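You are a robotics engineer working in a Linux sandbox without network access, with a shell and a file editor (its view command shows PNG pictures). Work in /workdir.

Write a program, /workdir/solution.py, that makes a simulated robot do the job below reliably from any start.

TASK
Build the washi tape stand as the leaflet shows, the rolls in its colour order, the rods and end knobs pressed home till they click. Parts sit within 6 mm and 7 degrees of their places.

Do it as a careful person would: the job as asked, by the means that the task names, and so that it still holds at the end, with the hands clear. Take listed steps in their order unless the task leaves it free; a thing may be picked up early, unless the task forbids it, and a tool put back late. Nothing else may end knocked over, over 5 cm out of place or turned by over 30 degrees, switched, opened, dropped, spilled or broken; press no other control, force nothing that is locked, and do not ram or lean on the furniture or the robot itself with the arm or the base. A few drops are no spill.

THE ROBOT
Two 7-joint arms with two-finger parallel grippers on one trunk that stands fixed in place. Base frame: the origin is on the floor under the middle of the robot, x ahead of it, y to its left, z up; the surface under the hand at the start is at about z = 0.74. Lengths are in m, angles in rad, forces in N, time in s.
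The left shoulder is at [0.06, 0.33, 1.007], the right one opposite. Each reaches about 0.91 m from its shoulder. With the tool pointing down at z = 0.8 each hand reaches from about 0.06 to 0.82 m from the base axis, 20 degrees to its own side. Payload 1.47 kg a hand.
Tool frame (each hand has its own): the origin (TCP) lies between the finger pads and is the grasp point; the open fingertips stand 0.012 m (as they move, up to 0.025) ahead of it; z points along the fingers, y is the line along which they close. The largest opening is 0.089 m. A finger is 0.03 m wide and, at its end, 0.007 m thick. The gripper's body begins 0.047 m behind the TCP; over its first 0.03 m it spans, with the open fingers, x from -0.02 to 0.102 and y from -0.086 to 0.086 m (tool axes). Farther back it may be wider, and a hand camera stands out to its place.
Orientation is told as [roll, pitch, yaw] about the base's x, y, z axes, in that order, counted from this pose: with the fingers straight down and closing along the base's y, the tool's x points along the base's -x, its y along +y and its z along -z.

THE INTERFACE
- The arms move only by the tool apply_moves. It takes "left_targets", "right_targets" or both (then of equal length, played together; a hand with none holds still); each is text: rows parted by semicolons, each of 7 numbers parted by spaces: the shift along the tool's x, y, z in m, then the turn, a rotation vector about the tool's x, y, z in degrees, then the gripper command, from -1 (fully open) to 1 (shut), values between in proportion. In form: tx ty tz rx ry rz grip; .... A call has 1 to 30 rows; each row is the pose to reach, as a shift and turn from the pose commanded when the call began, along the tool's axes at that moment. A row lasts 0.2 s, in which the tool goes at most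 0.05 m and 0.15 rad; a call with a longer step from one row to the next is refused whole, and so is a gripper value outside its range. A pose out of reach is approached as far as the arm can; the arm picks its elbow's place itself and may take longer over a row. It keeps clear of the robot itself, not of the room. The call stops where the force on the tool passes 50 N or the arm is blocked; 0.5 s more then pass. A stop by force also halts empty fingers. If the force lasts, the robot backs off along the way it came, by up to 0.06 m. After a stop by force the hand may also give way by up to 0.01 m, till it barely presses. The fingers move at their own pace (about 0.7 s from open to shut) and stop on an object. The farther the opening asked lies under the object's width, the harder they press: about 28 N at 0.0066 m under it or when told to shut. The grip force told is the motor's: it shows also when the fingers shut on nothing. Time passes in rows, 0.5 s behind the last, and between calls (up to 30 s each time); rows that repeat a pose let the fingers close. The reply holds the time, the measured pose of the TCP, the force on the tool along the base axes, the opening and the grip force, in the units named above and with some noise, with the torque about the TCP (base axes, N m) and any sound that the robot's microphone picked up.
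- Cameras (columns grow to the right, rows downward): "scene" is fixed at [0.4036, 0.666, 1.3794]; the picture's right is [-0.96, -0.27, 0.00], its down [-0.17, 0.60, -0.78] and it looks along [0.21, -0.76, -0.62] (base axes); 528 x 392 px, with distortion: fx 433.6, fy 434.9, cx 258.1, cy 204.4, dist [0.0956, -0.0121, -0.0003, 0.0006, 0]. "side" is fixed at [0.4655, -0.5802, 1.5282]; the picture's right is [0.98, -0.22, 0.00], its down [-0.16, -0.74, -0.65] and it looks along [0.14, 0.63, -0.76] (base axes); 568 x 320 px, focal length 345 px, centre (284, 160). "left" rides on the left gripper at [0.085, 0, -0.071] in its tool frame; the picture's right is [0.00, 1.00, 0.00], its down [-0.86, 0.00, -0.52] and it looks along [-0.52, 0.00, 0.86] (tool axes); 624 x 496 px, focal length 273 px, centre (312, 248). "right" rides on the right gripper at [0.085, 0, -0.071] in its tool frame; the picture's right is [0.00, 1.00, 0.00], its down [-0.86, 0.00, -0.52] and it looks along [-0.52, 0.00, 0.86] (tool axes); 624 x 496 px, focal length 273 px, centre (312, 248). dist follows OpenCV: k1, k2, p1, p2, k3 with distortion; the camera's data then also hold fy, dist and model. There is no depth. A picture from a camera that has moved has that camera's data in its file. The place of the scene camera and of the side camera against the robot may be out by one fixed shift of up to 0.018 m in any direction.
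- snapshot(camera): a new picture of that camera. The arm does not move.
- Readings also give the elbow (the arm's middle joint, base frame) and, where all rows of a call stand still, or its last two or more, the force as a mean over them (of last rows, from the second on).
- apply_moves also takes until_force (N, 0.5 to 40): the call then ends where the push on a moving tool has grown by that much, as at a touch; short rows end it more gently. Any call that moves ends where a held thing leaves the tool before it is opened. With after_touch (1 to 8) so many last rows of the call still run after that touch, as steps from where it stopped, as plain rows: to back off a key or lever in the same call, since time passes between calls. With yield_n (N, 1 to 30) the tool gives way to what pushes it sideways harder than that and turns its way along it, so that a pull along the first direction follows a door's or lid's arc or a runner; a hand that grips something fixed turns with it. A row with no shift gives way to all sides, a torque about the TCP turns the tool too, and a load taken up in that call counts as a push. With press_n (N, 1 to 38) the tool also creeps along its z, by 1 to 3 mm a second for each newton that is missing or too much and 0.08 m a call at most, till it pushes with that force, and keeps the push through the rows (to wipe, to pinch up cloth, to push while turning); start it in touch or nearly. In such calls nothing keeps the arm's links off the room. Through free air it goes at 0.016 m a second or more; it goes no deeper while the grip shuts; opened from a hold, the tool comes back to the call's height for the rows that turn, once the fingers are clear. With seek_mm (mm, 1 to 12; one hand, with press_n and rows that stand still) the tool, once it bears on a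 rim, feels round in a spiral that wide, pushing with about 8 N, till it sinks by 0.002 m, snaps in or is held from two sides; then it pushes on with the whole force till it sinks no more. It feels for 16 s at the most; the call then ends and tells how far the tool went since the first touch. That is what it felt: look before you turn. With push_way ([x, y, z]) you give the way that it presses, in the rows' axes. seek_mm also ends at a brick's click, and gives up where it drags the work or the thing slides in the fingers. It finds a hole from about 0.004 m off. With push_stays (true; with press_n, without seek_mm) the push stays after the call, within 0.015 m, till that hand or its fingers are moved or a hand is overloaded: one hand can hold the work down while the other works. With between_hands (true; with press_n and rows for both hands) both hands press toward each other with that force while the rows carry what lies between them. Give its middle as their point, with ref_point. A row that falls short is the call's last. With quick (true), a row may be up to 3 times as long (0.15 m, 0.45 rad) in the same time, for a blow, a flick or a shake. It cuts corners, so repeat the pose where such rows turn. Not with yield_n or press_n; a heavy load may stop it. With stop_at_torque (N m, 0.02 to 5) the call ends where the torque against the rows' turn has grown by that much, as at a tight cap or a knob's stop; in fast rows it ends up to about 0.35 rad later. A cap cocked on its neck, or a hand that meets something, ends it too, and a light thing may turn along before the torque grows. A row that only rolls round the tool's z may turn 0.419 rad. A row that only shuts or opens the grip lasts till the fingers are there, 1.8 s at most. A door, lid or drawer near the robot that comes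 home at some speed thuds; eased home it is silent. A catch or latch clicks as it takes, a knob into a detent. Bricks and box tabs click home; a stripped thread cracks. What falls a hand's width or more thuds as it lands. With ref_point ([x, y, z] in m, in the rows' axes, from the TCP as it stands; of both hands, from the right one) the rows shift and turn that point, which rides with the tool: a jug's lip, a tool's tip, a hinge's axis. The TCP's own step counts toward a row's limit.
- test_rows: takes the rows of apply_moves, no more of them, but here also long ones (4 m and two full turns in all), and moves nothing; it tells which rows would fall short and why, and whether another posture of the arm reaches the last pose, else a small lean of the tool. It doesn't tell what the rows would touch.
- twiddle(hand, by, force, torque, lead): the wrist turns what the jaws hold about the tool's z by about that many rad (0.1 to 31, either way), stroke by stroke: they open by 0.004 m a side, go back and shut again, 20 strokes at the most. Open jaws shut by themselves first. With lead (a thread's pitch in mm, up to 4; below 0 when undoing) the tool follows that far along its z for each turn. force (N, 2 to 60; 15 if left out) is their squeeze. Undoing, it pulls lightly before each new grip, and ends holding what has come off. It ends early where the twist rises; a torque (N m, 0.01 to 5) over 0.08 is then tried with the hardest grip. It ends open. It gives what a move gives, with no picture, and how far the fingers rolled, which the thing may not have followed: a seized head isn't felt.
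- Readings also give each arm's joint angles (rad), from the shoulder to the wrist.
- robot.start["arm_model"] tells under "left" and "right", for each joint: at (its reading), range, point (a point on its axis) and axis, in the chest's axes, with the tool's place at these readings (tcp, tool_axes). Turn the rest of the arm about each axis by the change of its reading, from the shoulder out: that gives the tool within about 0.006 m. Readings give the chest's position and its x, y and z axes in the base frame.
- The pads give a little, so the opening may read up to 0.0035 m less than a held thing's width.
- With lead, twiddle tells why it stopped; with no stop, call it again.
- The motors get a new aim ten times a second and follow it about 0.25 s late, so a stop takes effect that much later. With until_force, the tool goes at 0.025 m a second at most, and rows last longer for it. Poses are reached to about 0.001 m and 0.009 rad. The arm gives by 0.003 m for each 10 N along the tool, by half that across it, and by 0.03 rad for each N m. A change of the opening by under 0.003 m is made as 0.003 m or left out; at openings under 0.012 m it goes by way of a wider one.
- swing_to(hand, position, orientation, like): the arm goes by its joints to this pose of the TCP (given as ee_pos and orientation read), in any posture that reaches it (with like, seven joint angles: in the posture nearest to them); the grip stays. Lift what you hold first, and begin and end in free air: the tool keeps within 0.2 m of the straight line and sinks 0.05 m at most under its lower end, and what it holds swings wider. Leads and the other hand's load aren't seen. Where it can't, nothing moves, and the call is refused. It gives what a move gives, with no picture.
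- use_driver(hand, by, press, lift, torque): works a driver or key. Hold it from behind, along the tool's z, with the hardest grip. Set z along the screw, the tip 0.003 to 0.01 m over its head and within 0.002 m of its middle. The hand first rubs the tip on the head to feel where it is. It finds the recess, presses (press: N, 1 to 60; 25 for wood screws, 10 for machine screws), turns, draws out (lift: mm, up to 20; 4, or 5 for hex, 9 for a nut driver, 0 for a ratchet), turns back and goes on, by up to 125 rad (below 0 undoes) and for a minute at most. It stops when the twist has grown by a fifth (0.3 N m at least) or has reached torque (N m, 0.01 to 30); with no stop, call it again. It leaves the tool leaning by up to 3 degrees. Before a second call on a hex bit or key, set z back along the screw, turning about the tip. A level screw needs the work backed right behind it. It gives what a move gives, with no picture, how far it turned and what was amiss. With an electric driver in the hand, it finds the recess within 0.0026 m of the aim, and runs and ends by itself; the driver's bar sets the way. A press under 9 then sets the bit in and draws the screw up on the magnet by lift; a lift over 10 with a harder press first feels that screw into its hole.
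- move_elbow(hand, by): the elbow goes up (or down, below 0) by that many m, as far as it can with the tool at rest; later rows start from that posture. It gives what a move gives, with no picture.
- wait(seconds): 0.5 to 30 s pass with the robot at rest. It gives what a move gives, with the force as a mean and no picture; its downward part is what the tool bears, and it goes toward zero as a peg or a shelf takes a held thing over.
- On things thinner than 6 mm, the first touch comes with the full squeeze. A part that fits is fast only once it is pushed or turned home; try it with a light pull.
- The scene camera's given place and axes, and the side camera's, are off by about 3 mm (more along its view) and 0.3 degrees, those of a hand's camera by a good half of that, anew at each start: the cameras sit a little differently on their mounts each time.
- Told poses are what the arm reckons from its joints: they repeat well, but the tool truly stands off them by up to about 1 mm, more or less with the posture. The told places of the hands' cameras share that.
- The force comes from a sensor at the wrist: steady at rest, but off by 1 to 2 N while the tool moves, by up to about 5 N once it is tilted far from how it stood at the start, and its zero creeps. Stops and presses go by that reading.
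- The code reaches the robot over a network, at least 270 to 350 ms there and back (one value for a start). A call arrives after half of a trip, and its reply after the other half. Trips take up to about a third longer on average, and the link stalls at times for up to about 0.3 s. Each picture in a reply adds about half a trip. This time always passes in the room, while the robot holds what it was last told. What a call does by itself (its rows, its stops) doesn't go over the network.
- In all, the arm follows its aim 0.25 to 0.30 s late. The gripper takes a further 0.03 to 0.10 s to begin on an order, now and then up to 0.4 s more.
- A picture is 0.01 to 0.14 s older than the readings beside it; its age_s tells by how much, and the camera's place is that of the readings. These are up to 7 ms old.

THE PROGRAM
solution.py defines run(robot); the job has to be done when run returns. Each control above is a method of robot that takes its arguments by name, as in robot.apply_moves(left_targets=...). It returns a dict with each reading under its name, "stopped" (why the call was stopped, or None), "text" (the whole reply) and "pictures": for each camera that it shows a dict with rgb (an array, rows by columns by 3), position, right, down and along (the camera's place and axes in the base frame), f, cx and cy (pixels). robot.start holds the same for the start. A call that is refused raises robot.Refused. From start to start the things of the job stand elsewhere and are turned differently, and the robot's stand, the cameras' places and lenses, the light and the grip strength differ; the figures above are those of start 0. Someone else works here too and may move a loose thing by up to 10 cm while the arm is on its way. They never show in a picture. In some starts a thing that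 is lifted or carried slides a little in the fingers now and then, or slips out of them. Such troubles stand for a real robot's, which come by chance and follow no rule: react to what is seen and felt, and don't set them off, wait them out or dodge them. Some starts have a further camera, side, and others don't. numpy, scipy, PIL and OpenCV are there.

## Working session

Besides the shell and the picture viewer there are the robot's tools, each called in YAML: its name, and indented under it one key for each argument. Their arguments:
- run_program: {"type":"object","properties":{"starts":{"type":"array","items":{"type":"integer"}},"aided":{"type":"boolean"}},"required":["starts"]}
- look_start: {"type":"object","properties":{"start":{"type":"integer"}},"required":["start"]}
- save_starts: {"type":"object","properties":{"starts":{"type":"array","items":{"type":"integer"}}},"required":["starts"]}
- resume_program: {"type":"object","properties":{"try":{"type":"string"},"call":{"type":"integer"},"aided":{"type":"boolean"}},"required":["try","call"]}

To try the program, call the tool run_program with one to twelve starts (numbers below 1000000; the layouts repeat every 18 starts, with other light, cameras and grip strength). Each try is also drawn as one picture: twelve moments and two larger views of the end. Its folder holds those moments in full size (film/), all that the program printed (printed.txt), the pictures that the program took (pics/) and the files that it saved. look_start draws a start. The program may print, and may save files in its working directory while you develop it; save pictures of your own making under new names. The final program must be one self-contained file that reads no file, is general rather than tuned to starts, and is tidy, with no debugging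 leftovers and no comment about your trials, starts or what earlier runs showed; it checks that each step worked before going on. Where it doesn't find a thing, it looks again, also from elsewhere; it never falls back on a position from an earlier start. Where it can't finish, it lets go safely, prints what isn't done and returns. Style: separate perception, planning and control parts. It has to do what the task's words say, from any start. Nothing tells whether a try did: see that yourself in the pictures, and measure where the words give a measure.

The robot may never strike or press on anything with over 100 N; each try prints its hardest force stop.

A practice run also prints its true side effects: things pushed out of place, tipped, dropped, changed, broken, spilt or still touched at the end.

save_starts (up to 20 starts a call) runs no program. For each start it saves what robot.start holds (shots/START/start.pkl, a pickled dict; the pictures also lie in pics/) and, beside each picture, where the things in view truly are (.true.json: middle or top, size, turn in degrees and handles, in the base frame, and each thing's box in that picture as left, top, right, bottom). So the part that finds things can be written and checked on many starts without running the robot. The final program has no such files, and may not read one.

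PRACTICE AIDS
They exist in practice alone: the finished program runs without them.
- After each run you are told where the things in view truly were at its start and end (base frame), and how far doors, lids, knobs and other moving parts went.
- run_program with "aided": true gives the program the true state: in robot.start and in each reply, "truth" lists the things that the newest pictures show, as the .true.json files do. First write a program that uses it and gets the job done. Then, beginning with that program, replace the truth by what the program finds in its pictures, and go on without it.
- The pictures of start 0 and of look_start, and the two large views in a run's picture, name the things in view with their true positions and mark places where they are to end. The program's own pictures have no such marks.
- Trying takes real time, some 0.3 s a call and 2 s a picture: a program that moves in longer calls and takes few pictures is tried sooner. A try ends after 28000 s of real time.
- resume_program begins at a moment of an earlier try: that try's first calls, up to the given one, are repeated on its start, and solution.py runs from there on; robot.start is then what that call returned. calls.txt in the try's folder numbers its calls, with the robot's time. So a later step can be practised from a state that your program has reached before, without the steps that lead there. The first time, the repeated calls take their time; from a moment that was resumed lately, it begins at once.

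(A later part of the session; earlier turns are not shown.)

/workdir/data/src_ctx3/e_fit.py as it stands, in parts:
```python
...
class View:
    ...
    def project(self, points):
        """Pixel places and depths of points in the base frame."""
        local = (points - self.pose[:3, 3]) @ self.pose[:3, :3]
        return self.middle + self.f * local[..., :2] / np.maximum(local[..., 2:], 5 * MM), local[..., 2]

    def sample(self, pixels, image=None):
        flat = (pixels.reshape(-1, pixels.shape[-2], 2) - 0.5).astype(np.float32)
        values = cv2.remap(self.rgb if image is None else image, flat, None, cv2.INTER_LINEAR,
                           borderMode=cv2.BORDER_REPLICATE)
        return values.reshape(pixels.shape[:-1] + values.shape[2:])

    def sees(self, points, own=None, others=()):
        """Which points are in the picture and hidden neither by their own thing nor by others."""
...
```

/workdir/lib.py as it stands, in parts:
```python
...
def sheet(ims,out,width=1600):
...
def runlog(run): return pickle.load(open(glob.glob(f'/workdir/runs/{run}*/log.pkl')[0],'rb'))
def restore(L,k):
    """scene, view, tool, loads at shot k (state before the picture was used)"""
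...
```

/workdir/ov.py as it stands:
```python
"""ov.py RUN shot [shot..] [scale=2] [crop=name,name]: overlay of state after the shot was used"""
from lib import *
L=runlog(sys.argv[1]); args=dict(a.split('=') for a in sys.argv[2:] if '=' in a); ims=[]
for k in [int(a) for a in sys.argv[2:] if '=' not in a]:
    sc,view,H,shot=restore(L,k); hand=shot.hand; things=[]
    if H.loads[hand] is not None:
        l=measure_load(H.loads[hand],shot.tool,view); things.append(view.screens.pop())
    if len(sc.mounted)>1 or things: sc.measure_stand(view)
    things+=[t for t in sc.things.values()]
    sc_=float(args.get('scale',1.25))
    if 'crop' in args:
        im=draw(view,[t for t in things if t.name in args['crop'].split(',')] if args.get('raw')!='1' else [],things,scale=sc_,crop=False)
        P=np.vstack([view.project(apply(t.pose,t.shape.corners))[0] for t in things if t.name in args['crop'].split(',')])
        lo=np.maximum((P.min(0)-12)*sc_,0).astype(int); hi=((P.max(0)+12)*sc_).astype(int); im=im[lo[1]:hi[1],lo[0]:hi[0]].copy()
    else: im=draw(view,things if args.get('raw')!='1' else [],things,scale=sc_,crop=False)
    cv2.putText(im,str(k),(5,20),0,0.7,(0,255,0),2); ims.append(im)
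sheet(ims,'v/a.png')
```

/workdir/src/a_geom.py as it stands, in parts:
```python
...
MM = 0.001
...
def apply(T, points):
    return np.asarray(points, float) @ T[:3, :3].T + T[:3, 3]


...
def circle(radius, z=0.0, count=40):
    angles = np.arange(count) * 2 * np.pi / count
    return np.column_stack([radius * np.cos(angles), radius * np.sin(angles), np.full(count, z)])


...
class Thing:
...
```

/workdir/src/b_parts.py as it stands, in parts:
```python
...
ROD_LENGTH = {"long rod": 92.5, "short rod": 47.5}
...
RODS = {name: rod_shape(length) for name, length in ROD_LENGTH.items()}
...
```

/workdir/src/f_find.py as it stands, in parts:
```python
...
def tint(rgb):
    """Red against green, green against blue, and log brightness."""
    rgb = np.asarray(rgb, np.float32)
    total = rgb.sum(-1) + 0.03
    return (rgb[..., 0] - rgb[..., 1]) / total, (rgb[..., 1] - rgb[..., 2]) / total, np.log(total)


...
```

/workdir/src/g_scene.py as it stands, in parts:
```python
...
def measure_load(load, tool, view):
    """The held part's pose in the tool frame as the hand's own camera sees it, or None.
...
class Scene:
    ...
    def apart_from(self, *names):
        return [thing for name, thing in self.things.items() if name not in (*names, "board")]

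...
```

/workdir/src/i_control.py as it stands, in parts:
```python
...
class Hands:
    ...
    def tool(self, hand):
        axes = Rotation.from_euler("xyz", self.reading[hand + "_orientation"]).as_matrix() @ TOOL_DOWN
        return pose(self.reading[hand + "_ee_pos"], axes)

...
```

```bash
cd /workdir && sed -n '/MOUNT upright/,$p' runs/024_start0/log.txt | grep -v "find [rogybptf]\|apply L.*R\[\|measure_s" | cut -c1-150 | sed 's/ q\[.*dq/ dq/' | head -175
```

```text
== MOUNT upright after call 30
make_room
relay short rod
   31 77s swing R[534.0 -344.7 1018.7] e[-0.1 -0.5 -0.4] o88.8 F[0.6 0.9 0.1] dq0.00  
   32 78s swing R[299.3 -559.9 1079.8] e[-0.7 0.1 -0.2] o88.8 F[0.3 0.6 -0.2] dq0.05  
take left short rod
   33 80s apply L[299.8 559.9 1080.1] e[-0.2 -0.1 0.1] o38.4 F[-0.1 -0.3 0.1]   
  -> route left 3 pieces cpu0.1
   34 82s swing L[556.8 461.7 1003.2] e[0.5 -1.0 -0.1] o38.4 F[0.1 -0.6 0.1] dq0.04  
   35 84s swing L[696.0 194.9 868.8] e[0.2 -0.6 0.3] o38.4 F[-0.1 -0.1 0.2] dq0.00  
   36 85s swing L[718.1 185.0 845.5] e[0.3 0.4 0.2] o38.4 F[0.0 -0.4 -0.4] dq0.01  
   shot 8 left
  -> find short rod True [0.74] [751.1 166.9 761.0] moved[-0.2 0.4 0.0]
   39 91s apply L[738.2 173.4 779.8] e[-0.4 -0.2 0.3] o38.4 F[0.0 -0.4 0.3]   
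   40 92s apply L[738.1 173.6 779.1] e[-0.5 -0.0 -0.4] o24.4 F[0.0 -0.3 0.0]   
   41 95s apply L[738.4 173.8 839.7] e[-0.2 0.2 0.2] o24.4 F[-0.1 -0.3 -0.1]   
  -> take left short rod True cost 2.7 open 38 cpu0.6
lay_down left
   shot 9 left
  -> load short rod tries 2 best 0.62 d[-0.2 -0.0 0.8] t[0.0 -10.0 0.0]
!!  Setback('the left hand has no room')
== MOUNT upright after call 43
fetch upright
take right upright
   44 100s apply R[299.8 -560.2 1079.9] e[-0.2 -0.2 -0.1] o64.0 F[0.2 0.6 0.1]   
   45 102s swing R[561.8 -351.6 1007.9] e[0.2 0.9 0.0] o64.0 F[0.5 0.6 0.1] dq0.11  
   46 104s swing R[554.2 60.0 843.3] e[-0.7 0.3 -0.3] o64.0 F[0.2 0.4 -0.4] dq0.03  
   shot 10 right
  -> find upright True [0.93] [554.4 52.6 757.0] moved[-0.5 0.5 -0.0]
   49 111s apply R[554.2 59.9 773.1] e[-0.2 -0.3 -0.5] o64.0 F[0.5 0.7 0.4]   
   50 112s apply R[554.2 59.9 773.4] e[-0.2 -0.3 -0.2] o50.0 F[0.4 0.7 0.4]   
   51 114s apply R[554.3 60.1 833.4] e[-0.1 -0.1 -0.2] o50.0 F[0.3 0.7 -0.8]   
  -> take right upright True cost 5.1 open 64 cpu0.8
  -> route right 3 pieces cpu1.2
   52 118s swing R[610.6 55.1 885.9] e[-0.0 0.8 0.4] o50.0 F[0.8 0.3 -0.1] dq0.04  
   53 120s swing R[740.8 6.0 1056.0] e[0.1 -0.3 0.4] o50.0 F[1.5 0.5 0.3] dq0.03  
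   54 121s swing R[700.5 81.4 895.9] e[0.6 0.4 0.9] o50.0 F[1.3 0.3 0.3] dq0.02  
enter upright
   shot 11 right
  -> load upright tries 1 best 0.83 d[0.3 0.0 0.6] t[0.1 0.1 0.1]
   57 125s apply R[699.8 82.0 868.1] e[0.2 0.5 -0.2] o50.0 F[1.5 0.4 0.5]   
   58 126s apply R[699.5 81.9 862.3] e[-0.1 0.4 0.0] o50.0 F[1.5 0.2 0.3]   
   59 127s apply R[699.7 81.6 861.4] e[0.1 0.1 5.1] o50.0 F[-1.3 -1.9 6.4]   
   60 128s apply R[699.4 81.1 854.2] e[0.6 0.2 0.4] o50.0 F[1.8 0.9 0.2]   
   61 129s apply R[699.0 81.4 847.6] e[0.2 0.5 -0.2] o50.0 F[1.7 0.1 0.5]   
   62 130s apply R[699.1 81.4 841.5] e[0.3 0.5 -0.3] o50.0 F[1.6 0.4 0.7]   
   63 131s apply R[699.3 81.3 840.4] e[0.5 0.4 1.5] o50.0 F[1.6 0.3 2.4]   
   64 132s apply R[699.5 81.3 840.3] e[0.7 0.4 3.1] o50.0 F[0.8 -0.7 5.9]   
   65 133s apply R[699.3 81.2 840.3] e[0.6 0.5 4.6] o50.0 F[1.8 -0.7 6.7]   
   66 134s apply R[699.3 81.1 840.3] e[0.6 0.5 6.2] o50.0 F[1.5 -1.2 8.8]   
   67 136s apply R[698.9 81.1 840.5] e[0.2 0.5 0.2] o50.0 F[4.2 1.4 1.8]   
  -> feed gone 28.0 of 29.0 aside [-0.9 -1.0 0.0] calls 10
release right
   68 137s apply R[698.3 80.9 840.0] e[-0.4 0.3 -0.3] o62.0 F[1.5 0.2 1.3]   
   69 139s apply R[698.1 10.8 840.2] e[-0.3 0.2 -0.3] o62.0 F[1.4 0.3 1.3]   
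   shot 12 right
  -> shows_mounted upright True cpu0.1
== MOUNT long rod after call 71
fetch long rod 0.06
relay long rod
   72 173s swing R[601.1 -314.7 1007.6] e[-0.5 -0.1 -0.4] o62.0 F[1.2 0.3 0.5] dq0.02  
   73 175s swing R[299.7 -560.3 1080.6] e[-0.3 -0.3 0.6] o62.0 F[0.8 0.4 0.0] dq0.04  
take left long rod
   74 177s apply L[738.6 173.7 839.5] e[-0.0 0.1 -0.0] o38.4 F[-0.2 -0.2 0.3]   
  -> route left 3 pieces cpu1.5
   75 179s swing L[803.1 445.0 1002.1] e[-0.2 2.0 0.5] o38.4 F[0.3 0.0 0.4] dq0.02  
   76 182s swing L[708.4 390.2 865.0] e[-0.1 0.1 0.1] o38.4 F[-0.1 -0.2 0.1] dq0.03  
   77 184s swing L[671.4 359.5 843.2] e[0.3 -0.6 0.4] o38.4 F[-0.2 -0.4 -0.3] dq0.01  
   shot 13 left
  -> find long rod True [0.92] [730.0 299.5 809.4] moved[0.2 -0.8 -0.0]
   80 190s apply L[717.5 312.4 817.5] e[0.5 -0.4 0.1] o38.4 F[0.0 -0.3 -0.3]   
   81 192s apply L[717.4 312.5 817.5] e[0.4 -0.3 0.1] o24.4 F[-0.1 -0.2 -0.4]   
   82 194s apply L[716.7 312.6 877.0] e[-0.3 -0.2 -0.4] o24.4 F[-0.2 -0.2 -0.3]   
  -> take left long rod True cost 1.6 open 38 cpu2.0
lay_down left
   shot 14 left
  -> load long rod tries 1 best 0.88 d[0.4 0.1 -1.0] t[0.0 0.0 0.2]
  -> route left 3 pieces cpu0.2
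   85 200s swing L[676.3 252.7 932.4] e[-0.1 -0.3 0.3] o24.4 F[-0.4 -0.4 -0.4] dq0.03  
   86 202s swing L[578.8 126.0 851.2] e[-0.2 -0.1 0.4] o24.4 F[0.0 -0.5 -0.6] dq0.05  
   87 204s swing L[524.5 7.4 839.6] e[-0.5 -0.2 0.1] o24.4 F[0.0 -0.7 -0.6] dq0.00  
   88 205s apply L[525.4 7.4 800.2] e[0.4 -0.2 0.7] o24.4 F[0.0 -0.3 -0.1]   
   89 208s apply L[525.4 7.2 779.1] e[0.0 0.0 0.0] o24.4 F[0.0 -0.5 0.2]  stopped in row 8 (left hand): TOUCH 
release left
   90 209s apply L[525.3 7.2 779.1] e[-0.1 0.0 0.0] o36.4 F[-0.3 -0.4 0.3]   
   91 211s apply L[504.3 -4.8 845.0] e[-0.3 -0.1 0.1] o36.4 F[-0.1 -0.6 0.1]   
   92 214s swing L[520.8 381.9 986.7] e[0.0 -1.0 0.4] o36.4 F[-0.2 -0.3 0.1] dq0.11  
   93 216s swing L[299.8 559.5 1079.9] e[-0.2 -0.5 -0.1] o36.4 F[-0.1 -0.5 -0.3] dq0.02  
take right long rod
   94 218s apply R[300.0 -560.0 1080.2] e[-0.1 0.0 -0.2] o38.0 F[0.7 0.5 0.3]   
   95 220s swing R[524.9 -390.1 969.2] e[0.1 0.2 -0.5] o38.0 F[0.8 0.9 0.1] dq0.02  
   96 222s swing R[506.8 -2.5 847.4] e[-0.5 0.0 0.0] o38.0 F[0.8 0.4 0.0] dq0.01  
   shot 15 right
  -> find long rod True [0.69] [524.9 16.3 761.0] moved[-6.5 4.9 -0.8]
   99 228s apply R[517.0 11.9 778.9] e[0.4 0.5 -0.0] o38.0 F[0.5 0.6 0.2]   
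   100 229s apply R[516.8 11.8 778.8] e[0.2 0.4 -0.1] o24.0 F[0.5 0.5 0.2]   
   101 231s apply R[516.9 11.0 839.0] e[0.3 -0.4 0.1] o24.0 F[0.9 0.6 -0.1]   
  -> take right long rod True cost 4.1 open 38 cpu0.5
   102 235s swing R[616.8 0.2 837.1] e[-0.3 -0.1 0.2] o24.0 F[0.7 0.4 0.1] dq0.03  
   103 239s swing R[696.3 6.5 845.1] e[0.3 0.1 -0.4] o24.0 F[0.7 0.3 0.0] dq0.02  
hold 0.06
   104 241s apply L[300.3 559.4 1079.9] e[0.3 -0.6 -0.1] o70.4 F[-0.1 -0.6 0.0]   
   105 244s swing L[562.9 423.0 1017.2] e[-0.1 0.0 -0.3] o70.4 F[0.1 -0.4 0.0] dq0.09  
   106 246s swing L[699.1 155.7 871.5] e[-0.2 0.1 0.2] o70.4 F[-0.2 0.1 0.1] dq0.02  
   shot 16 left
   109 253s apply L[699.4 105.6 821.9] e[-0.7 0.7 0.1] o70.4 F[0.0 -0.6 0.1]   
   110 255s apply L[700.2 105.1 822.0] e[0.1 0.2 0.2] o50.0 F[0.2 -0.3 -0.1]   
enter long rod
   shot 17 right
  -> load long rod tries 18 best 0.77 d[-2.8 -0.1 0.9] t[0.0 0.2 0.0]
   113 259s apply R[696.3 17.3 833.6] e[0.3 -0.1 0.0] o24.0 F[0.6 0.3 0.1]   
  -> feed gone 17.9 of 21.0 aside [-2.7 -0.0 2.3] calls 13
release right
   127 275s apply R[692.8 37.0 835.7] e[-0.4 -0.2 -0.2] o36.0 F[0.9 0.5 0.5]   
   128 277s apply R[678.6 17.8 901.7] e[-0.4 -1.0 -0.2] o36.0 F[0.7 0.3 0.2]   
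== MOUNT short rod after call 128
fetch short rod 0.125
search short rod
sweep
   129 280s swing R[598.1 -388.6 1036.2] e[0.2 -0.9 0.5] o36.0 F[0.8 0.4 0.8] dq0.02  
   130 282s swing R[300.0 -560.0 1079.8] e[-0.0 0.0 -0.2] o36.0 F[0.8 0.2 0.6] dq0.01  
  -> route left none cpu7.0
!!  Setback('the left arm has no clear way')
== MOUNT short rod after call 130
fetch short rod 0.125
search short rod
sweep
  -> route left none cpu7.1
!!  Setback('the left arm has no clear way')
== MOUNT short rod after call 130
fetch short rod 0.125
search short rod
sweep
  -> route left none cpu6.5
!!  Setback('the left arm has no clear way')
== MOUNT short rod after call 130
fetch short rod 0.125
search short rod
sweep
  -> route left none cpu6.5
!!  Setback('the left arm has no clear way')
== MOUNT short rod after call 130
fetch short rod 0.125
search short rod
sweep
  -> route left none cpu6.5
!!  Setback('the left arm has no clear way')
== MOUNT short rod after call 130
fetch short rod 0.125
search short rod
sweep
  -> route left 3 pieces cpu4.0
   131 314s swing L[735.5 281.5 887.3] e[-1.0 -0.9 -1.0] o50.0 F[-0.9 -4.1 -3.5] dq0.02  
   132 317s swing L[771.0 451.9 1122.8] e[0.5 -0.0 -0.2] o50.0 F[-0.1 -0.9 -1.3] dq0.02  
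   133 320s swing L[566.7 94.2 922.2] e[0.3 -0.4 -0.0] o50.0 F[-0.2 -0.7 -1.4] dq0.02  
   shot 18 left
   136 324s swing L[566.5 285.2 922.6] e[0.1 0.6 0.4] o50.0 F[0.0 -1.0 -1.3] dq0.01  
   shot 19 left
   139 327s apply L[566.7 285.0 922.6] e[0.3 0.4 0.4] o70.4 F[-0.2 -0.8 -0.4]   
   140 329s apply L[543.8 248.1 977.3] e[-0.3 -0.2 -0.5] o70.4 F[-0.3 -0.3 0.0]   
   141 332s swing L[299.6 560.4 1080.4] e[-0.4 0.4 0.4] o70.4 F[-0.1 -0.6 -0.3] dq0.02  
   142 334s swing R[566.0 -223.8 925.0] e[-0.2 0.3 -0.4] o36.0 F[0.4 0.6 0.0] dq0.02  
   shot 20 right
   145 338s swing R[566.2 -14.1 925.7] e[0.0 -0.0 0.3] o36.0 F[0.8 0.9 0.2] dq0.00  
   shot 21 right
  -> find short rod False [0.30] 
sweep 1.2217304763960306
   148 345s swing R[528.3 -398.0 1016.6] e[-0.3 0.1 -0.4] o36.0 F[0.5 0.6 0.3] dq0.01  
   149 347s swing R[299.7 -559.6 1079.6] e[-0.3 0.4 -0.4] o36.0 F[0.6 0.3 0.4] dq0.01  
   150 349s swing L[521.8 456.6 1024.5] e[0.3 -0.0 0.3] o70.4 F[0.0 -0.8 0.2] dq0.02  
   151 351s swing L[581.5 74.7 922.7] e[-0.3 -1.4 -0.5] o70.4 F[-0.1 -0.9 -0.6] dq0.02  
   shot 22 left
   154 356s swing L[611.0 240.2 934.2] e[0.4 0.4 0.5] o70.4 F[-0.3 -0.8 0.0] dq0.04  
   155 357s swing L[602.0 222.8 909.0] e[-0.4 0.9 -0.3] o70.4 F[0.2 -0.7 0.2] dq0.00  
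   shot 23 left
```

View /workdir/runs/024_start0/film.png

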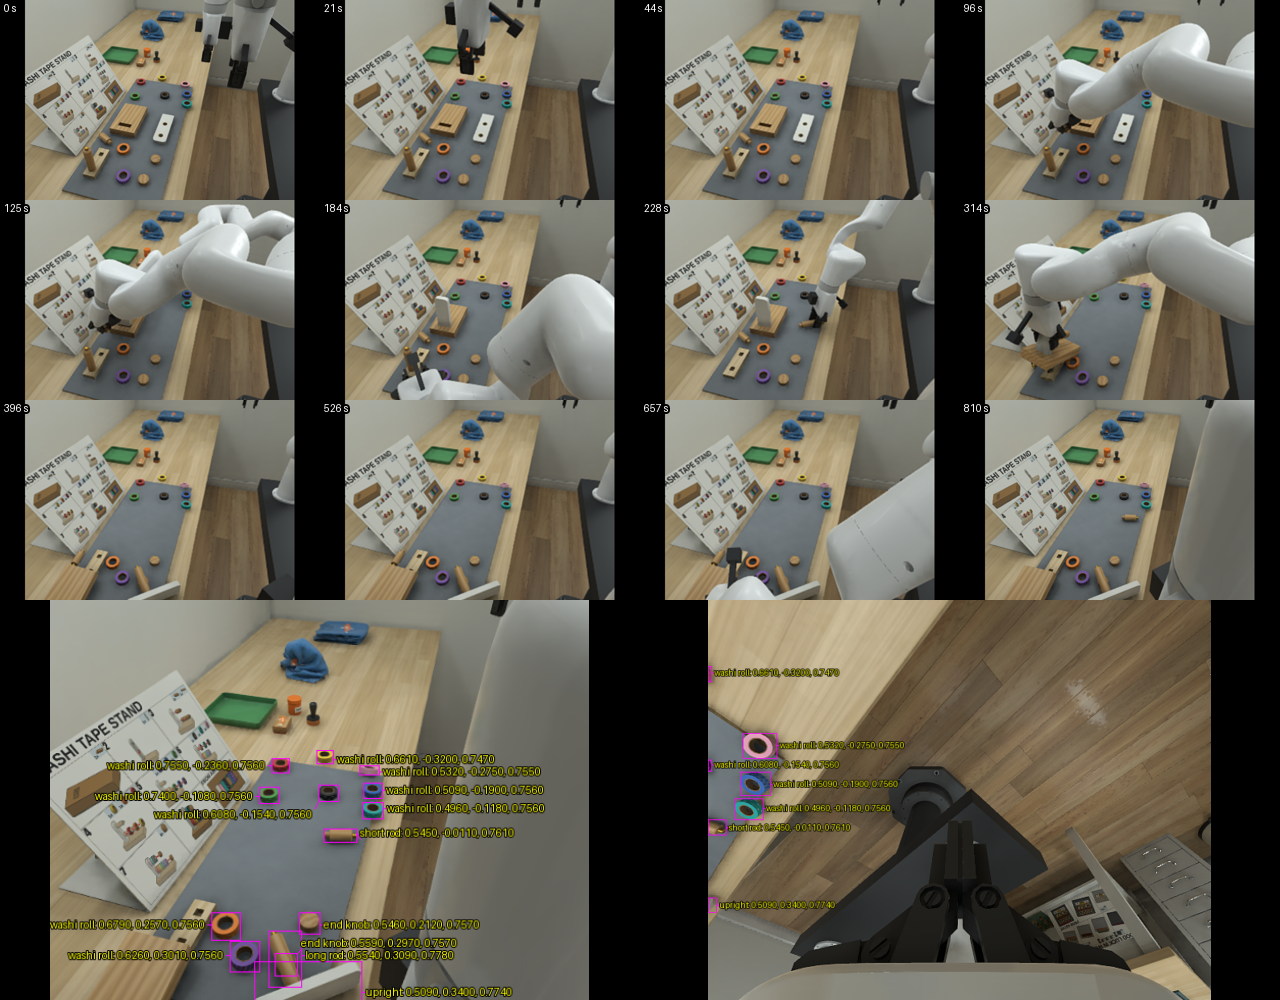

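```bash
cd /workdir && f() { grep -v "find [rogybptf]\|measure_stand" | cut -c1-185 | sed 's/ q\[.*dq/ dq/;s/ cpu.*//;s/ apply//'; }; echo ---5; sed -n '/MOUNT upright/,/^enter upright/p' runs/024_start5/log.txt | f | head -42;  sed -n '/MOUNT short/,$p' runs/024_start5/log.txt | f | head -75
```

```text
---5
== MOUNT upright after call 27
make_room
fetch upright
take right upright
   28 56s R[499.9 -47.8 940.1] e[0.0 -0.0 0.0] o63.9 F[-0.1 0.5 0.1]   
   29 60s swing R[500.9 -18.1 888.9] e[-0.0 -0.4 0.2] o63.9 F[0.0 0.1 0.4] dq0.01  
   30 63s swing R[498.0 6.4 843.7] e[0.3 -0.1 0.1] o63.9 F[0.0 0.0 0.1] dq0.04  
   shot 8 right
  -> find upright True [0.97] [496.6 13.9 757.0] moved[0.2 -0.1 -0.0]
  -> find short rod True [0.59 0.34] [375.3 84.1 758.8] moved[-1.1 -2.0 -0.1]
   33 71s R[498.0 6.6 773.6] e[0.1 0.2 0.0] o63.9 F[0.3 -0.1 0.1]   
   34 72s R[497.6 7.0 773.6] e[-0.3 0.6 0.0] o50.1 F[0.3 -0.1 0.1]   
   35 74s R[497.7 6.2 829.2] e[0.0 0.0 0.0] o0.9 F[-0.1 0.1 -0.1]  stopped in row 6 (right hand): the held thing left the tool 
!!  Dropped('the upright slipped out of the fingers')
search upright
   36 78s swing R[481.8 12.7 885.4] e[-0.1 0.5 0.4] o0.0 F[0.0 0.3 0.2] dq0.02  
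   37 82s swing R[458.3 14.4 944.5] e[0.4 0.0 -0.1] o0.0 F[-0.1 0.4 0.2] dq0.05  
   shot 9 right
  -> find upright True [0.90] [496.7 14.0 757.0]
== MOUNT upright after call 39
make_room
fetch upright
take right upright
   40 90s R[458.3 14.5 944.6] e[0.4 0.1 0.0] o64.5 F[-0.1 0.4 0.1]   
   41 94s swing R[482.0 12.1 892.3] e[0.3 0.2 -0.2] o64.5 F[0.1 0.2 0.1] dq0.01  
   42 98s swing R[497.7 6.6 843.1] e[-0.3 0.1 -0.5] o64.5 F[0.1 0.0 0.1] dq0.03  
   shot 10 right
  -> find upright True [0.97] [496.3 13.6 757.0] moved[-0.4 -0.4 0.0]
   45 104s R[497.6 6.5 773.0] e[-0.0 0.4 -0.6] o64.5 F[0.1 0.1 0.1]   
   46 106s R[497.7 6.5 773.4] e[0.1 0.4 -0.2] o50.1 F[0.2 0.1 0.3]   
   47 108s R[497.9 6.0 833.5] e[0.3 -0.1 -0.1] o50.1 F[0.0 -0.1 -0.8]   
  -> take right upright True cost 5.6 open 64
   48 112s swing R[465.6 22.9 916.1] e[0.6 -0.3 0.7] o50.1 F[0.4 0.9 1.9] dq0.02  
   49 116s swing R[600.2 82.1 894.8] e[0.0 0.4 -0.2] o50.1 F[2.4 0.2 5.7] dq0.05  
enter upright
== MOUNT short rod after call 99
fetch short rod 0.125
take right short rod
   100 209s R[597.4 0.5 898.7] e[0.1 -0.4 0.2] o36.3 F[0.5 -0.1 2.3]   
   101 210s swing R[580.3 -11.2 940.8] e[-0.1 0.5 -0.3] o36.3 F[0.5 -0.2 1.6] dq0.02  
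   102 212s swing R[391.5 79.9 850.5] e[-0.5 0.3 -0.3] o36.3 F[-0.5 0.3 0.0] dq0.02  
   shot 16 right
  -> find short rod True [0.66] [380.4 85.9 759.9] moved[6.5 2.5 1.0]
  -> take right short rod False cost 2.7 open 38
take right short rod
   105 216s R[391.8 79.8 850.6] e[-0.2 0.2 -0.2] o36.3 F[-0.2 0.4 0.3]   
   106 219s swing R[315.2 89.6 827.0] e[0.1 -0.0 -0.1] o36.3 F[1.3 -1.0 0.7] dq0.00  
   shot 17 right
  -> find short rod True [0.65] [378.4 86.7 760.0] moved[-2.0 0.8 0.1]
   109 225s R[360.1 87.6 775.2] e[0.1 -0.2 -0.2] o36.3 F[1.3 -1.1 0.5]   
   110 226s R[360.0 87.6 775.2] e[0.0 -0.2 -0.2] o24.0 F[1.3 -1.1 0.7]   
   111 228s R[360.0 87.6 835.0] e[0.0 -0.2 -0.4] o24.0 F[1.4 -1.0 0.4]   
  -> take right short rod True cost 3.0 open 38
   112 232s swing R[456.9 -42.8 896.9] e[0.4 -0.2 -0.2] o24.0 F[-0.2 0.2 -0.5] dq0.01  
   113 234s swing R[599.3 25.4 911.4] e[0.5 -0.4 -0.6] o24.0 F[0.5 -0.4 2.3] dq0.01  
hold 0.125
   114 236s L[600.4 108.0 822.8] e[0.6 -0.3 0.6] o70.5 F[-0.8 2.3 -1.4]   
   115 239s L[599.4 157.9 871.6] e[-0.3 0.1 -0.0] o70.5 F[-1.0 2.0 -1.0]   
   116 240s L[599.4 157.7 871.6] e[-0.3 -0.1 -0.0] o70.5 F[-1.1 2.0 -1.1]   
   117 241s swing L[572.5 174.8 908.8] e[-0.1 -0.2 0.3] o70.5 F[-1.0 2.4 -1.2] dq0.00  
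   118 242s swing L[597.5 157.6 935.9] e[0.0 0.1 -0.4] o70.5 F[-1.3 2.3 -1.0] dq0.00  
   shot 18 left
   121 248s L[600.2 107.3 887.1] e[0.2 -0.4 0.3] o70.5 F[-0.9 2.5 -1.2]   
   122 250s L[599.7 107.7 886.7] e[-0.3 0.0 -0.1] o50.1 F[-0.7 2.1 -1.1]   
enter short rod
   shot 19 right
  -> load short rod tries 1 best 0.71 d[1.1 0.0 -0.0] t[-0.0 -3.7 -0.1]
  -> measure_seat short rod upright d[-0.1 -0.7 0.7] t[-0.0 -0.1 0.0] s0.90 n188
   125 253s R[598.0 43.0 901.9] e[-0.3 -0.2 -0.2] o24.0 F[0.4 0.0 1.7]   
   126 254s L[599.7 107.7 886.7] e[-0.3 0.0 -0.1] o50.1 F[-0.9 2.0 -1.3] R[598.4 47.5 901.9] e[0.1 0.3 -0.2] o24.0 F[0.5 -0.2 1.8]   
   127 255s L[599.7 107.7 886.7] e[-0.3 0.0 -0.1] o50.1 F[-0.9 2.2 -1.1] R[598.0 50.9 901.8] e[-0.3 -0.3 -0.3] o24.0 F[0.4 -0.1 1.9]   
   128 256s L[599.7 107.7 886.7] e[-0.3 0.0 -0.1] o50.1 F[-0.9 2.3 -1.2] R[598.5 54.9 902.0] e[0.3 -0.3 -0.1] o24.0 F[0.4 -0.1 2.0]   
   129 258s L[600.1 108.7 886.4] e[0.1 1.0 -0.4] o50.1 F[-0.5 4.5 -1.5] R[598.6 57.0 902.2] e[0.4 -2.2 0.1] o24.0 F[-0.5 -3.5 2.8]   
   130 259s L[600.4 109.0 886.4] e[0.4 2.3 -0.4] o50.1 F[-0.9 6.8 -1.2] R[599.0 57.5 902.3] e[1.0 -4.2 -0.0] o24.0 F[-1.4 -5.8 2.9]   
   131 260s L[600.8 109.8 886.6] e[0.8 4.4 -0.2] o50.1 F[-1.5 9.2 -1.2] R[599.6 58.4 902.4] e[2.0 -5.7 -0.2] o24.0 F[-2.2 -8.1 3.4]   
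   132 261s L[601.1 110.1 886.6] e[1.2 6.8 -0.2] o50.1 F[-2.7 11.9 -0.5] R[599.7 58.7 902.6] e[2.9 -7.9 -0.5] o24.0 F[-1.5 -10.5 2.7]   
   133 262s L[601.1 110.0 886.6] e[1.7 9.1 -0.3] o50.1 F[-2.3 14.4 -0.2] R[599.6 58.9 902.7] e[3.3 -10.2 -0.6] o24.0 F[-0.9 -12.4 2.7]   
   134 263s L[601.3 110.2 886.6] e[2.3 11.6 -0.5] o50.1 F[-2.4 16.7 0.2] R[600.0 59.5 903.0] e[4.0 -12.1 -0.5] o24.0 F[-2.2 -15.2 3.7]   
   135 264s L[601.7 110.3 886.8] e[3.1 14.2 -0.7] o50.1 F[-0.9 18.9 -1.1] R[600.5 59.9 903.1] e[5.3 -14.2 -1.0] o24.0 F[-2.7 -17.7 4.1]   
   136 265s L[601.7 110.2 886.8] e[3.1 16.7 -0.7] o50.1 F[-2.5 21.3 -1.0] R[600.5 60.4 903.1] e[6.2 -16.2 -1.6] o24.0 F[-1.1 -19.9 2.9]   
   137 266s L[602.0 104.7 887.0] e[3.8 13.7 -0.5] o50.1 F[-1.3 18.4 -1.3] R[600.8 63.6 903.6] e[6.9 -15.5 -1.4] o24.0 F[-0.9 -19.3 3.4]   
   138 269s L[598.3 104.8 887.0] e[0.2 0.1 -0.5] o50.1 F[-1.3 3.5 -1.5] R[594.7 62.8 905.1] e[0.7 -0.7 0.1] o24.0 F[1.5 -2.4 2.1]   
  -> feed gone 23.6 of 21.0 aside [-4.2 -0.0 2.9] calls 13
release right
   139 270s R[593.5 63.8 905.4] e[-0.5 0.3 0.4] o36.0 F[2.2 0.7 2.3]   
   140 272s R[594.1 33.9 969.3] e[0.0 -0.9 0.4] o36.0 F[0.3 -0.1 2.0]   
push_home short rod
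   141 274s R[593.8 35.1 969.2] e[-0.3 0.3 0.3] o0.0 F[0.2 0.2 2.1]   
   142 275s swing R[598.8 -19.0 912.6] e[-0.2 0.2 0.1] o0.0 F[1.1 0.0 4.0] dq0.03  
   shot 20 right
  -> measure_seat short rod upright d[-0.0 -0.6 -0.0] t[-0.1 0.0 0.0] s0.80 n179
   145 279s R[595.9 -1.8 888.2] e[-0.4 -0.0 0.6] o0.0 F[1.1 0.1 3.8]   
   146 280s L[597.9 104.2 888.3] e[-0.2 -0.5 0.8] o50.1 F[-0.6 2.0 -1.2] R[596.6 2.5 887.2] e[0.3 0.3 -0.4] o0.0 F[0.8 -0.1 3.7]   
   147 281s L[597.9 104.2 888.3] e[-0.2 -0.5 0.8] o50.1 F[-0.6 2.5 -1.4] R[596.0 6.7 888.1] e[-0.3 0.5 0.5] o0.0 F[1.1 -0.1 3.7]   
   148 282s L[597.9 104.2 888.3] e[-0.2 -0.5 0.8] o50.1 F[-0.7 2.4 -1.5] R[596.3 10.2 887.9] e[0.0 -0.0 0.3] o0.0 F[1.0 -0.1 3.9]   
   149 283s L[597.9 104.2 888.3] e[-0.2 -0.5 0.8] o50.1 F[-0.8 2.2 -1.6] R[595.8 14.3 887.5] e[-0.5 0.1 -0.1] o0.0 F[1.0 -0.1 3.7]   
   150 284s L[597.9 104.2 888.3] e[-0.2 -0.5 0.8] o50.1 F[-0.4 2.4 -1.3] R[596.2 17.9 887.6] e[-0.1 -0.3 -0.0] o0.0 F[0.9 0.2 3.9]   
   151 285s L[597.9 104.2 888.3] e[-0.2 -0.5 0.8] o50.1 F[-0.5 2.1 -1.6] R[596.6 19.5 887.8] e[0.3 -0.4 0.2] o0.0 F[0.7 0.1 3.8]   
  -> feed gone 21.4 of 21.0 aside [0.0 -0.0 -0.0] calls 6
   152 287s R[596.4 -16.3 912.6] e[0.1 -0.5 -0.1] o0.0 F[0.9 0.0 3.7]   
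push_home short rod
   153 288s R[596.1 -16.0 912.2] e[-0.2 -0.2 -0.5] o0.0 F[1.1 0.0 3.6]   
   154 290s swing R[596.3 -15.6 912.4] e[-0.0 -0.3 -0.1] o0.0 F[0.7 -0.2 3.9] dq0.01  
   shot 21 right
  -> measure_seat short rod upright d[-0.1 0.2 0.0] t[-0.0 -0.1 0.0] s0.80 n190
   157 293s R[596.5 -3.4 887.1] e[0.3 -0.1 -0.4] o0.0 F[1.0 -0.1 3.7]   
   158 294s L[597.9 104.2 888.3] e[-0.2 -0.5 0.8] o50.1 F[-0.4 2.6 -1.5] R[596.0 0.9 887.1] e[-0.2 0.2 -0.4] o0.0 F[0.8 -0.1 3.9]   
   159 295s L[597.9 104.2 888.3] e[-0.2 -0.5 0.8] o50.1 F[-0.8 2.5 -1.2] R[596.1 4.4 887.5] e[-0.0 -0.3 -0.0] o0.0 F[0.8 -0.1 4.0]   
   160 296s L[597.9 104.2 888.3] e[-0.2 -0.5 0.8] o50.1 F[-0.8 2.4 -1.6] R[596.3 8.3 887.5] e[0.2 -0.4 -0.0] o0.0 F[0.9 0.0 3.9]   
   161 297s L[597.9 104.2 888.3] e[-0.2 -0.5 0.8] o50.1 F[-0.5 2.2 -1.2] R[595.9 12.7 887.4] e[-0.2 0.0 -0.1] o0.0 F[0.7 0.0 3.8]   
```

```bash
cd /workdir && export OMP_NUM_THREADS=1 && python3 - <<'E'
from lib import *
L=runlog('024_start5')
for k in (17,18,19,20,21):
    s=L['shots'][k]; print(k,[(t['name'],t['centre'],t['yaw'],t['tilt'],t['foot_top_z']) for t in s['truth'] if t['name'] in ('short rod','upright')])
sc,v,H,sh=restore(L,19); l=measure_load(H.loads['right'],sh.tool,v); T=sh.tool@l.pose; print(apply(T,l.shape.centre),T[:3,2], 'tool z',sh.tool[:3,2])
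E
python3 ov.py 024_start5 17 19 20 scale=0.85; grep -h "feed gone\|^enter\|push_home" runs/024_start{2,7,17}/log.txt | awk '/enter|push/{printf "\n%s", $0; next}{printf " | %s/%s %s %s %s c%s",$4,$6,$8,$9,$10,$12}'
```

```text
17 [('upright', [0.6, 0.101, 0.833], -92.0, 89, [0.757, 0.909]), ('short rod', [0.378, 0.086, 0.758], -147.0, 73, [0.734, 0.782])]
18 [('upright', [0.6, 0.099, 0.832], 90.0, 91, [0.756, 0.908]), ('short rod', [0.6, 0.037, 0.891], -21.0, 86, [0.875, 0.908])]
19 [('upright', [0.6, 0.099, 0.832], 84.0, 91, [0.756, 0.908]), ('short rod', [0.6, 0.037, 0.891], -21.0, 86, [0.875, 0.908])]
20 [('upright', [0.598, 0.103, 0.834], -96.0, 89, [0.758, 0.91]), ('short rod', [0.49, 0.165, 0.761], -51.0, 90, [0.744, 0.778])]
21 [('upright', [0.598, 0.103, 0.834], -96.0, 89, [0.758, 0.91]), ('short rod', [0.49, 0.165, 0.761], -51.0, 90, [0.744, 0.778])]
[0.5989 0.0396 0.8925] [ 0.0136 -0.9976 -0.0672] tool z [-0.0038  0.4715 -0.8819]

enter upright | 4.5/29.0 [0.0 0.0 0.0] c3 | 28.2/29.0 [-1.2 -0.6 0.0] c9
enter long rod | 15.1/21.0 [-2.4 -0.0 2.1] c11
enter short rod | 5.2/21.0 [-1.2 -0.0 1.9] c6 | 16.7/21.0 [-2.1 0.0 3.2] c10
enter red | 29.9/29.0 [0.0 -0.0 -0.0] c5
enter orange | 29.1/29.0 [-0.0 -0.0 0.0] c5
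enter yellow | 29.5/29.0 [0.0 -0.0 -0.1] c5
enter green | 29.4/29.0 [-0.1 0.0 0.1] c5
enter blue | 29.7/29.0 [-0.0 -0.0 0.0] c5
enter purple | 22.0/21.5 [-0.1 0.0 -0.1] c4
enter pink | 29.2/29.0 [0.1 -0.0 -0.1] c5
enter teal | 29.5/29.0 [-0.0 0.0 -0.1] c5
enter black | 22.0/21.5 [0.0 -0.0 -0.0] c4
enter first knob | 15.4/17.0 [-2.9 0.0 1.8] c11
enter second knob
enter second knob
enter second knob
enter second knob
enter second knob
enter second knob | 15.5/17.0 [-2.2 0.0 0.5] c11
enter upright | 28.6/29.0 [-0.0 0.0 0.0] c6
enter long rod | 15.5/21.0 [-1.4 -0.0 1.8] c11
enter short rod | 13.8/21.0 [-1.7 -0.0 3.3] c11
enter red | 28.9/29.0 [0.0 -0.0 -0.0] c5
enter orange | 30.1/29.0 [-0.1 -0.0 -0.3] c5
enter yellow | 15.5/29.0 [0.1 0.0 -0.7] c6 | 18.3/29.0 [-0.4 -0.0 -1.0] c7
enter green | 29.5/29.0 [0.0 -0.0 -0.0] c5
enter blue | 29.5/29.0 [-0.0 0.0 0.0] c5
enter purple | 22.2/21.5 [0.0 -0.0 0.0] c4
enter pink | 29.6/29.0 [0.2 0.0 -0.2] c5
enter teal | 29.1/29.0 [0.0 0.0 0.0] c5
enter black | 21.4/21.5 [-0.0 -0.0 0.0] c4
enter first knob | 11.7/17.0 [-2.0 -0.0 0.6] c10
enter second knob | 13.3/17.0 [-1.1 -0.0 1.0] c10
enter upright | 28.3/29.0 [-0.4 -0.2 0.0] c8
enter long rod | 15.7/21.0 [-1.8 -0.0 2.7] c11
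enter short rod | 15.0/21.0 [-3.1 0.0 2.9] c10
enter red | 29.6/29.0 [0.0 -0.0 -0.0] c5
enter orange | 29.4/29.0 [-0.0 -0.0 0.0] c5
enter yellow | 28.3/29.0 [-0.0 0.0 -0.0] c6
enter green | 29.7/29.0 [0.0 -0.0 0.0] c5
enter blue | 29.3/29.0 [0.0 -0.0 -0.0] c5
enter purple | 21.4/21.5 [-0.0 0.0 -0.0] c4
enter pink | 29.2/29.0 [0.0 0.0 -0.0] c5
enter teal | 29.6/29.0 [-0.0 0.0 -0.0] c5
enter black | 22.6/21.5 [-0.0 -0.0 0.0] c4
enter first knob | 17.5/17.0 [-4.7 0.0 1.9] c12
enter second knob
enter second knob
enter second knob | 13.5/17.0 [-2.3 0.0 0.1] c11
```

View /workdir/v/a.png

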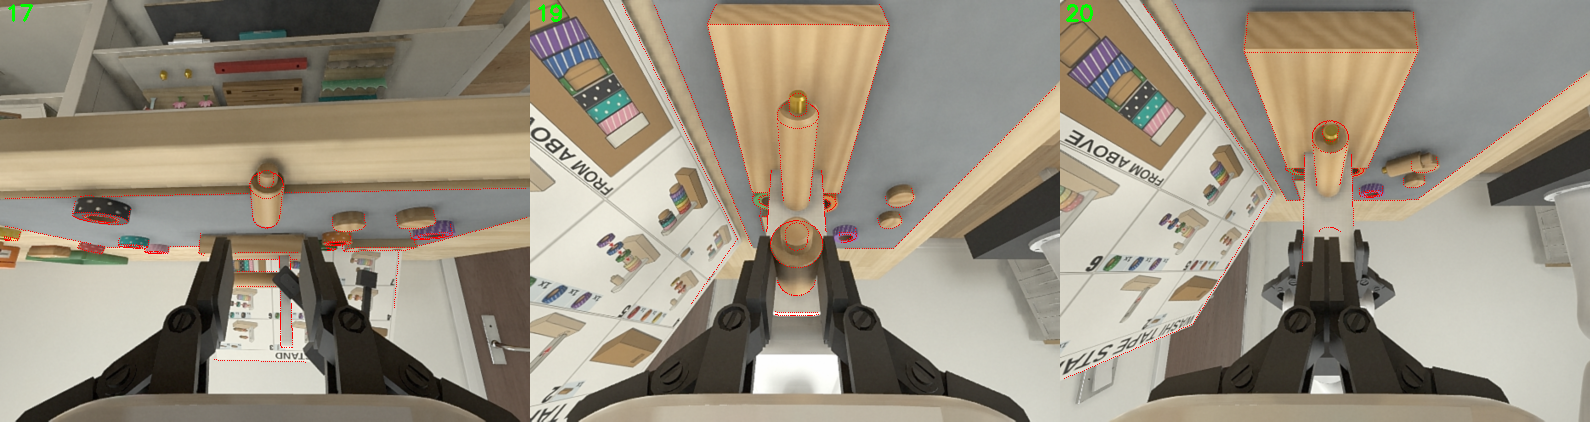

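```bash
cd /workdir && export OMP_NUM_THREADS=1 && cat > t12.py <<'E'
from lib import *
ims=[]
for r in ['024_start%d'%i for i in (0,1,2,3,5,7,8,9,10,14,17)]:
    L=runlog(r); n=0
    for k in range(4,min(len(L['shots'])-1,24)):
        sc,v,H,sh=restore(L,k)
        nxt=L['shots'][max(k+1,8)]['state']
        if v is None: continue
        for name in ['short rod']:
            if H.loads[sh.hand] is not None and H.loads[sh.hand].name==name:
                l=measure_load(H.loads[sh.hand],sh.tool,v); t=v.screens.pop(); tag='H'
            elif name in sc.things and name not in sc.mounted and k>7: t=sc[name]; tag='L'
            elif k<8 and name in nxt['things']: t=Thing(name,RODS[name],nxt['things'][name]); tag='S'
            else: continue
            px,d=v.project(t.centre)
            if not v.sees(apply(t.pose,t.shape.skin),t,sc.apart_from(name)).mean()>0.25 or d>0.4: continue
            Ln=ROD_LENGTH[name]
            parts={'pin':np.vstack([circle(4.9,Ln+z,10) for z in (2,5)]+[circle(2,Ln+8,4)]),'ten':np.vstack([circle(6.8,-z,10) for z in (4,8)]+[circle(3,-12,4)]),'body':t.shape.skin/MM}
            out={}
            for pn,P in parts.items():
                P=apply(t.pose,P*MM); P=P[v.sees(P,t,sc.apart_from(name))]
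                out[pn]=np.median(np.array(tint(v.sample(v.project(P)[0][None])[0]/sc.cameras[sh.hand].cast)),1) if len(P)>2 else np.full(3,np.nan)
            if n<3 or tag=='H': print(r[9:],k,tag,'d%.2f'%d,'pin',(out['pin']-out['body']).round(2),'ten',(out['ten']-out['body']).round(2),'body',out['body'].round(2)[:2])
            n+=1
            if n<=2:
                R=int(v.f*0.045/d); im=np.asarray(sh.picture['rgb'])[max(int(px[1])-R,0):int(px[1])+R,max(int(px[0])-R,0):int(px[0])+R,::-1]
                im=cv2.resize(im,(150,150),interpolation=cv2.INTER_CUBIC); cv2.putText(im,r[9:]+':%d'%k,(2,12),0,0.4,(0,0,255)); ims.append(im)
sheet(ims,'v/a.png',1200)
E
python3 t12.py
```

```text
0 4 S d0.33 pin [ 0.    0.03 -0.2 ] ten [ 0.   -0.   -0.36] body [0.1  0.11]
0 5 S d0.33 pin [nan nan nan] ten [ 0.02  0.01 -0.39] body [0.09 0.11]
0 7 S d0.33 pin [-0.01  0.07 -0.33] ten [-0.   -0.01 -0.34] body [0.09 0.1 ]
0 9 H d0.12 pin [ 0.03  0.11 -0.29] ten [ 0.01  0.   -0.47] body [0.1  0.11]
1 4 S d0.36 pin [ 0.01  0.02 -0.54] ten [ 0.01 -0.   -0.43] body [0.11 0.11]
1 5 S d0.36 pin [ 0.03  0.09 -0.27] ten [ 0.   -0.01 -0.11] body [0.1 0.1]
1 8 L d0.20 pin [ 0.02  0.06 -0.41] ten [ 0.01  0.   -0.29] body [0.11 0.11]
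1 18 H d0.13 pin [ 0.03  0.12 -0.5 ] ten [-0.   -0.   -0.42] body [0.1  0.11]
1 21 H d0.12 pin [ 0.05  0.17 -0.05] ten [nan nan nan] body [0.11 0.11]
2 4 S d0.35 pin [nan nan nan] ten [ 0. -0.  0.] body [0.12 0.13]
2 5 S d0.35 pin [nan nan nan] ten [ 0.02  0.01 -0.18] body [0.1  0.11]
2 15 L d0.19 pin [-0.   -0.    0.17] ten [-0.05 -0.07 -0.34] body [0.05 0.07]
2 17 H d0.13 pin [ 0.02  0.13 -0.06] ten [-0.    0.01 -0.98] body [0.1  0.11]
2 20 H d0.12 pin [ 0.09  0.13 -0.09] ten [nan nan nan] body [0.1  0.11]
2 21 H d0.12 pin [ 0.09  0.15 -0.1 ] ten [nan nan nan] body [0.1  0.11]
3 4 S d0.34 pin [ 0.01  0.01 -0.05] ten [ 0.02  0.05 -0.78] body [0.09 0.1 ]
3 5 S d0.34 pin [-0.   -0.01 -0.03] ten [-0.03 -0.01 -0.44] body [0.09 0.11]
3 8 L d0.18 pin [ 0.02 -0.   -0.16] ten [ 0.02  0.04 -0.78] body [0.1  0.12]
3 10 H d0.12 pin [0.09 0.18 0.09] ten [nan nan nan] body [0.1  0.11]
3 19 H d0.12 pin [0.06 0.16 0.26] ten [nan nan nan] body [0.1  0.11]
5 4 S d0.23 pin [ 0.02  0.1  -0.57] ten [-0.02 -0.02  0.01] body [0.1  0.11]
5 7 S d0.23 pin [ 0.01  0.09 -0.56] ten [ 0.01  0.   -0.04] body [0.1  0.11]
5 9 L d0.25 pin [ 0.    0.05 -0.36] ten [ 0.01  0.   -0.06] body [0.1  0.11]
5 19 H d0.13 pin [0.03 0.03 0.18] ten [nan nan nan] body [0.08 0.09]
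7 4 S d0.23 pin [-0.01  0.11 -0.31] ten [ 0.    0.   -0.03] body [0.1  0.11]
7 5 S d0.23 pin [ 0.01  0.1  -0.83] ten [ 0.01  0.01 -0.1 ] body [0.1  0.11]
7 9 L d0.25 pin [-0.01  0.12  0.1 ] ten [ 0.01  0.   -0.51] body [0.09 0.1 ]
7 16 H d0.12 pin [0.03 0.16 0.01] ten [nan nan nan] body [0.11 0.12]
8 5 S d0.34 pin [-0.02  0.04 -0.14] ten [ 0.02  0.01 -0.61] body [0.09 0.1 ]
8 6 S d0.30 pin [ 0.08  0.12 -0.78] ten [nan nan nan] body [0.08 0.1 ]
8 7 S d0.34 pin [ 0.    0.06 -0.55] ten [ 0.   -0.   -0.23] body [0.09 0.1 ]
8 9 H d0.11 pin [ 0.02  0.14 -0.76] ten [ 0.  -0.  -0.5] body [0.11 0.11]
8 18 H d0.12 pin [0.05 0.14 0.13] ten [nan nan nan] body [0.1  0.11]
8 19 H d0.12 pin [0.05 0.15 0.27] ten [nan nan nan] body [0.11 0.11]
9 4 S d0.25 pin [-0.    0.07 -0.47] ten [ 0.01 -0.01 -0.08] body [0.1  0.11]
9 5 S d0.25 pin [ 0.    0.07 -0.62] ten [ 0.   -0.   -0.11] body [0.09 0.1 ]
9 7 S d0.25 pin [nan nan nan] ten [-0.01 -0.02  0.3 ] body [0.11 0.11]
10 4 S d0.34 pin [-0.01  0.06 -0.33] ten [-0.   -0.01 -0.28] body [0.1 0.1]
10 5 S d0.29 pin [ 0.    0.07 -0.16] ten [ 0.   -0.   -0.58] body [0.1 0.1]
10 8 L d0.17 pin [0.   0.07 0.13] ten [ 0.01  0.01 -0.14] body [0.1 0.1]
10 9 H d0.11 pin [ 0.03  0.12 -0.59] ten [-0.   -0.   -0.66] body [0.11 0.12]
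10 18 H d0.12 pin [nan nan nan] ten [0.04 0.05 0.38] body [0.08 0.08]
10 22 H d0.13 pin [ 0.07  0.18 -0.49] ten [nan nan nan] body [0.1 0.1]
10 23 H d0.13 pin [ 0.07  0.18 -0.56] ten [nan nan nan] body [0.09 0.1 ]
14 4 S d0.36 pin [ 0.01  0.02 -0.54] ten [ 0.01 -0.   -0.43] body [0.11 0.11]
14 5 S d0.36 pin [ 0.03  0.09 -0.27] ten [ 0.   -0.01 -0.11] body [0.1 0.1]
14 8 L d0.20 pin [ 0.02  0.06 -0.41] ten [ 0.01  0.   -0.29] body [0.11 0.11]
14 18 H d0.13 pin [ 0.03  0.12 -0.5 ] ten [-0.   -0.   -0.42] body [0.1  0.11]
14 21 H d0.12 pin [ 0.05  0.17 -0.05] ten [nan nan nan] body [0.11 0.11]
17 4 S d0.34 pin [-0.03  0.02 -0.47] ten [ 0.01 -0.   -0.2 ] body [0.09 0.11]
17 8 L d0.18 pin [ 0.02  0.01 -0.11] ten [ 0.01 -0.    0.01] body [0.1  0.12]
17 9 H d0.12 pin [nan nan nan] ten [ 0.01 -0.01  0.69] body [0.1  0.13]
17 20 H d0.12 pin [ 0.06  0.17 -0.13] ten [nan nan nan] body [0.11 0.11]
```

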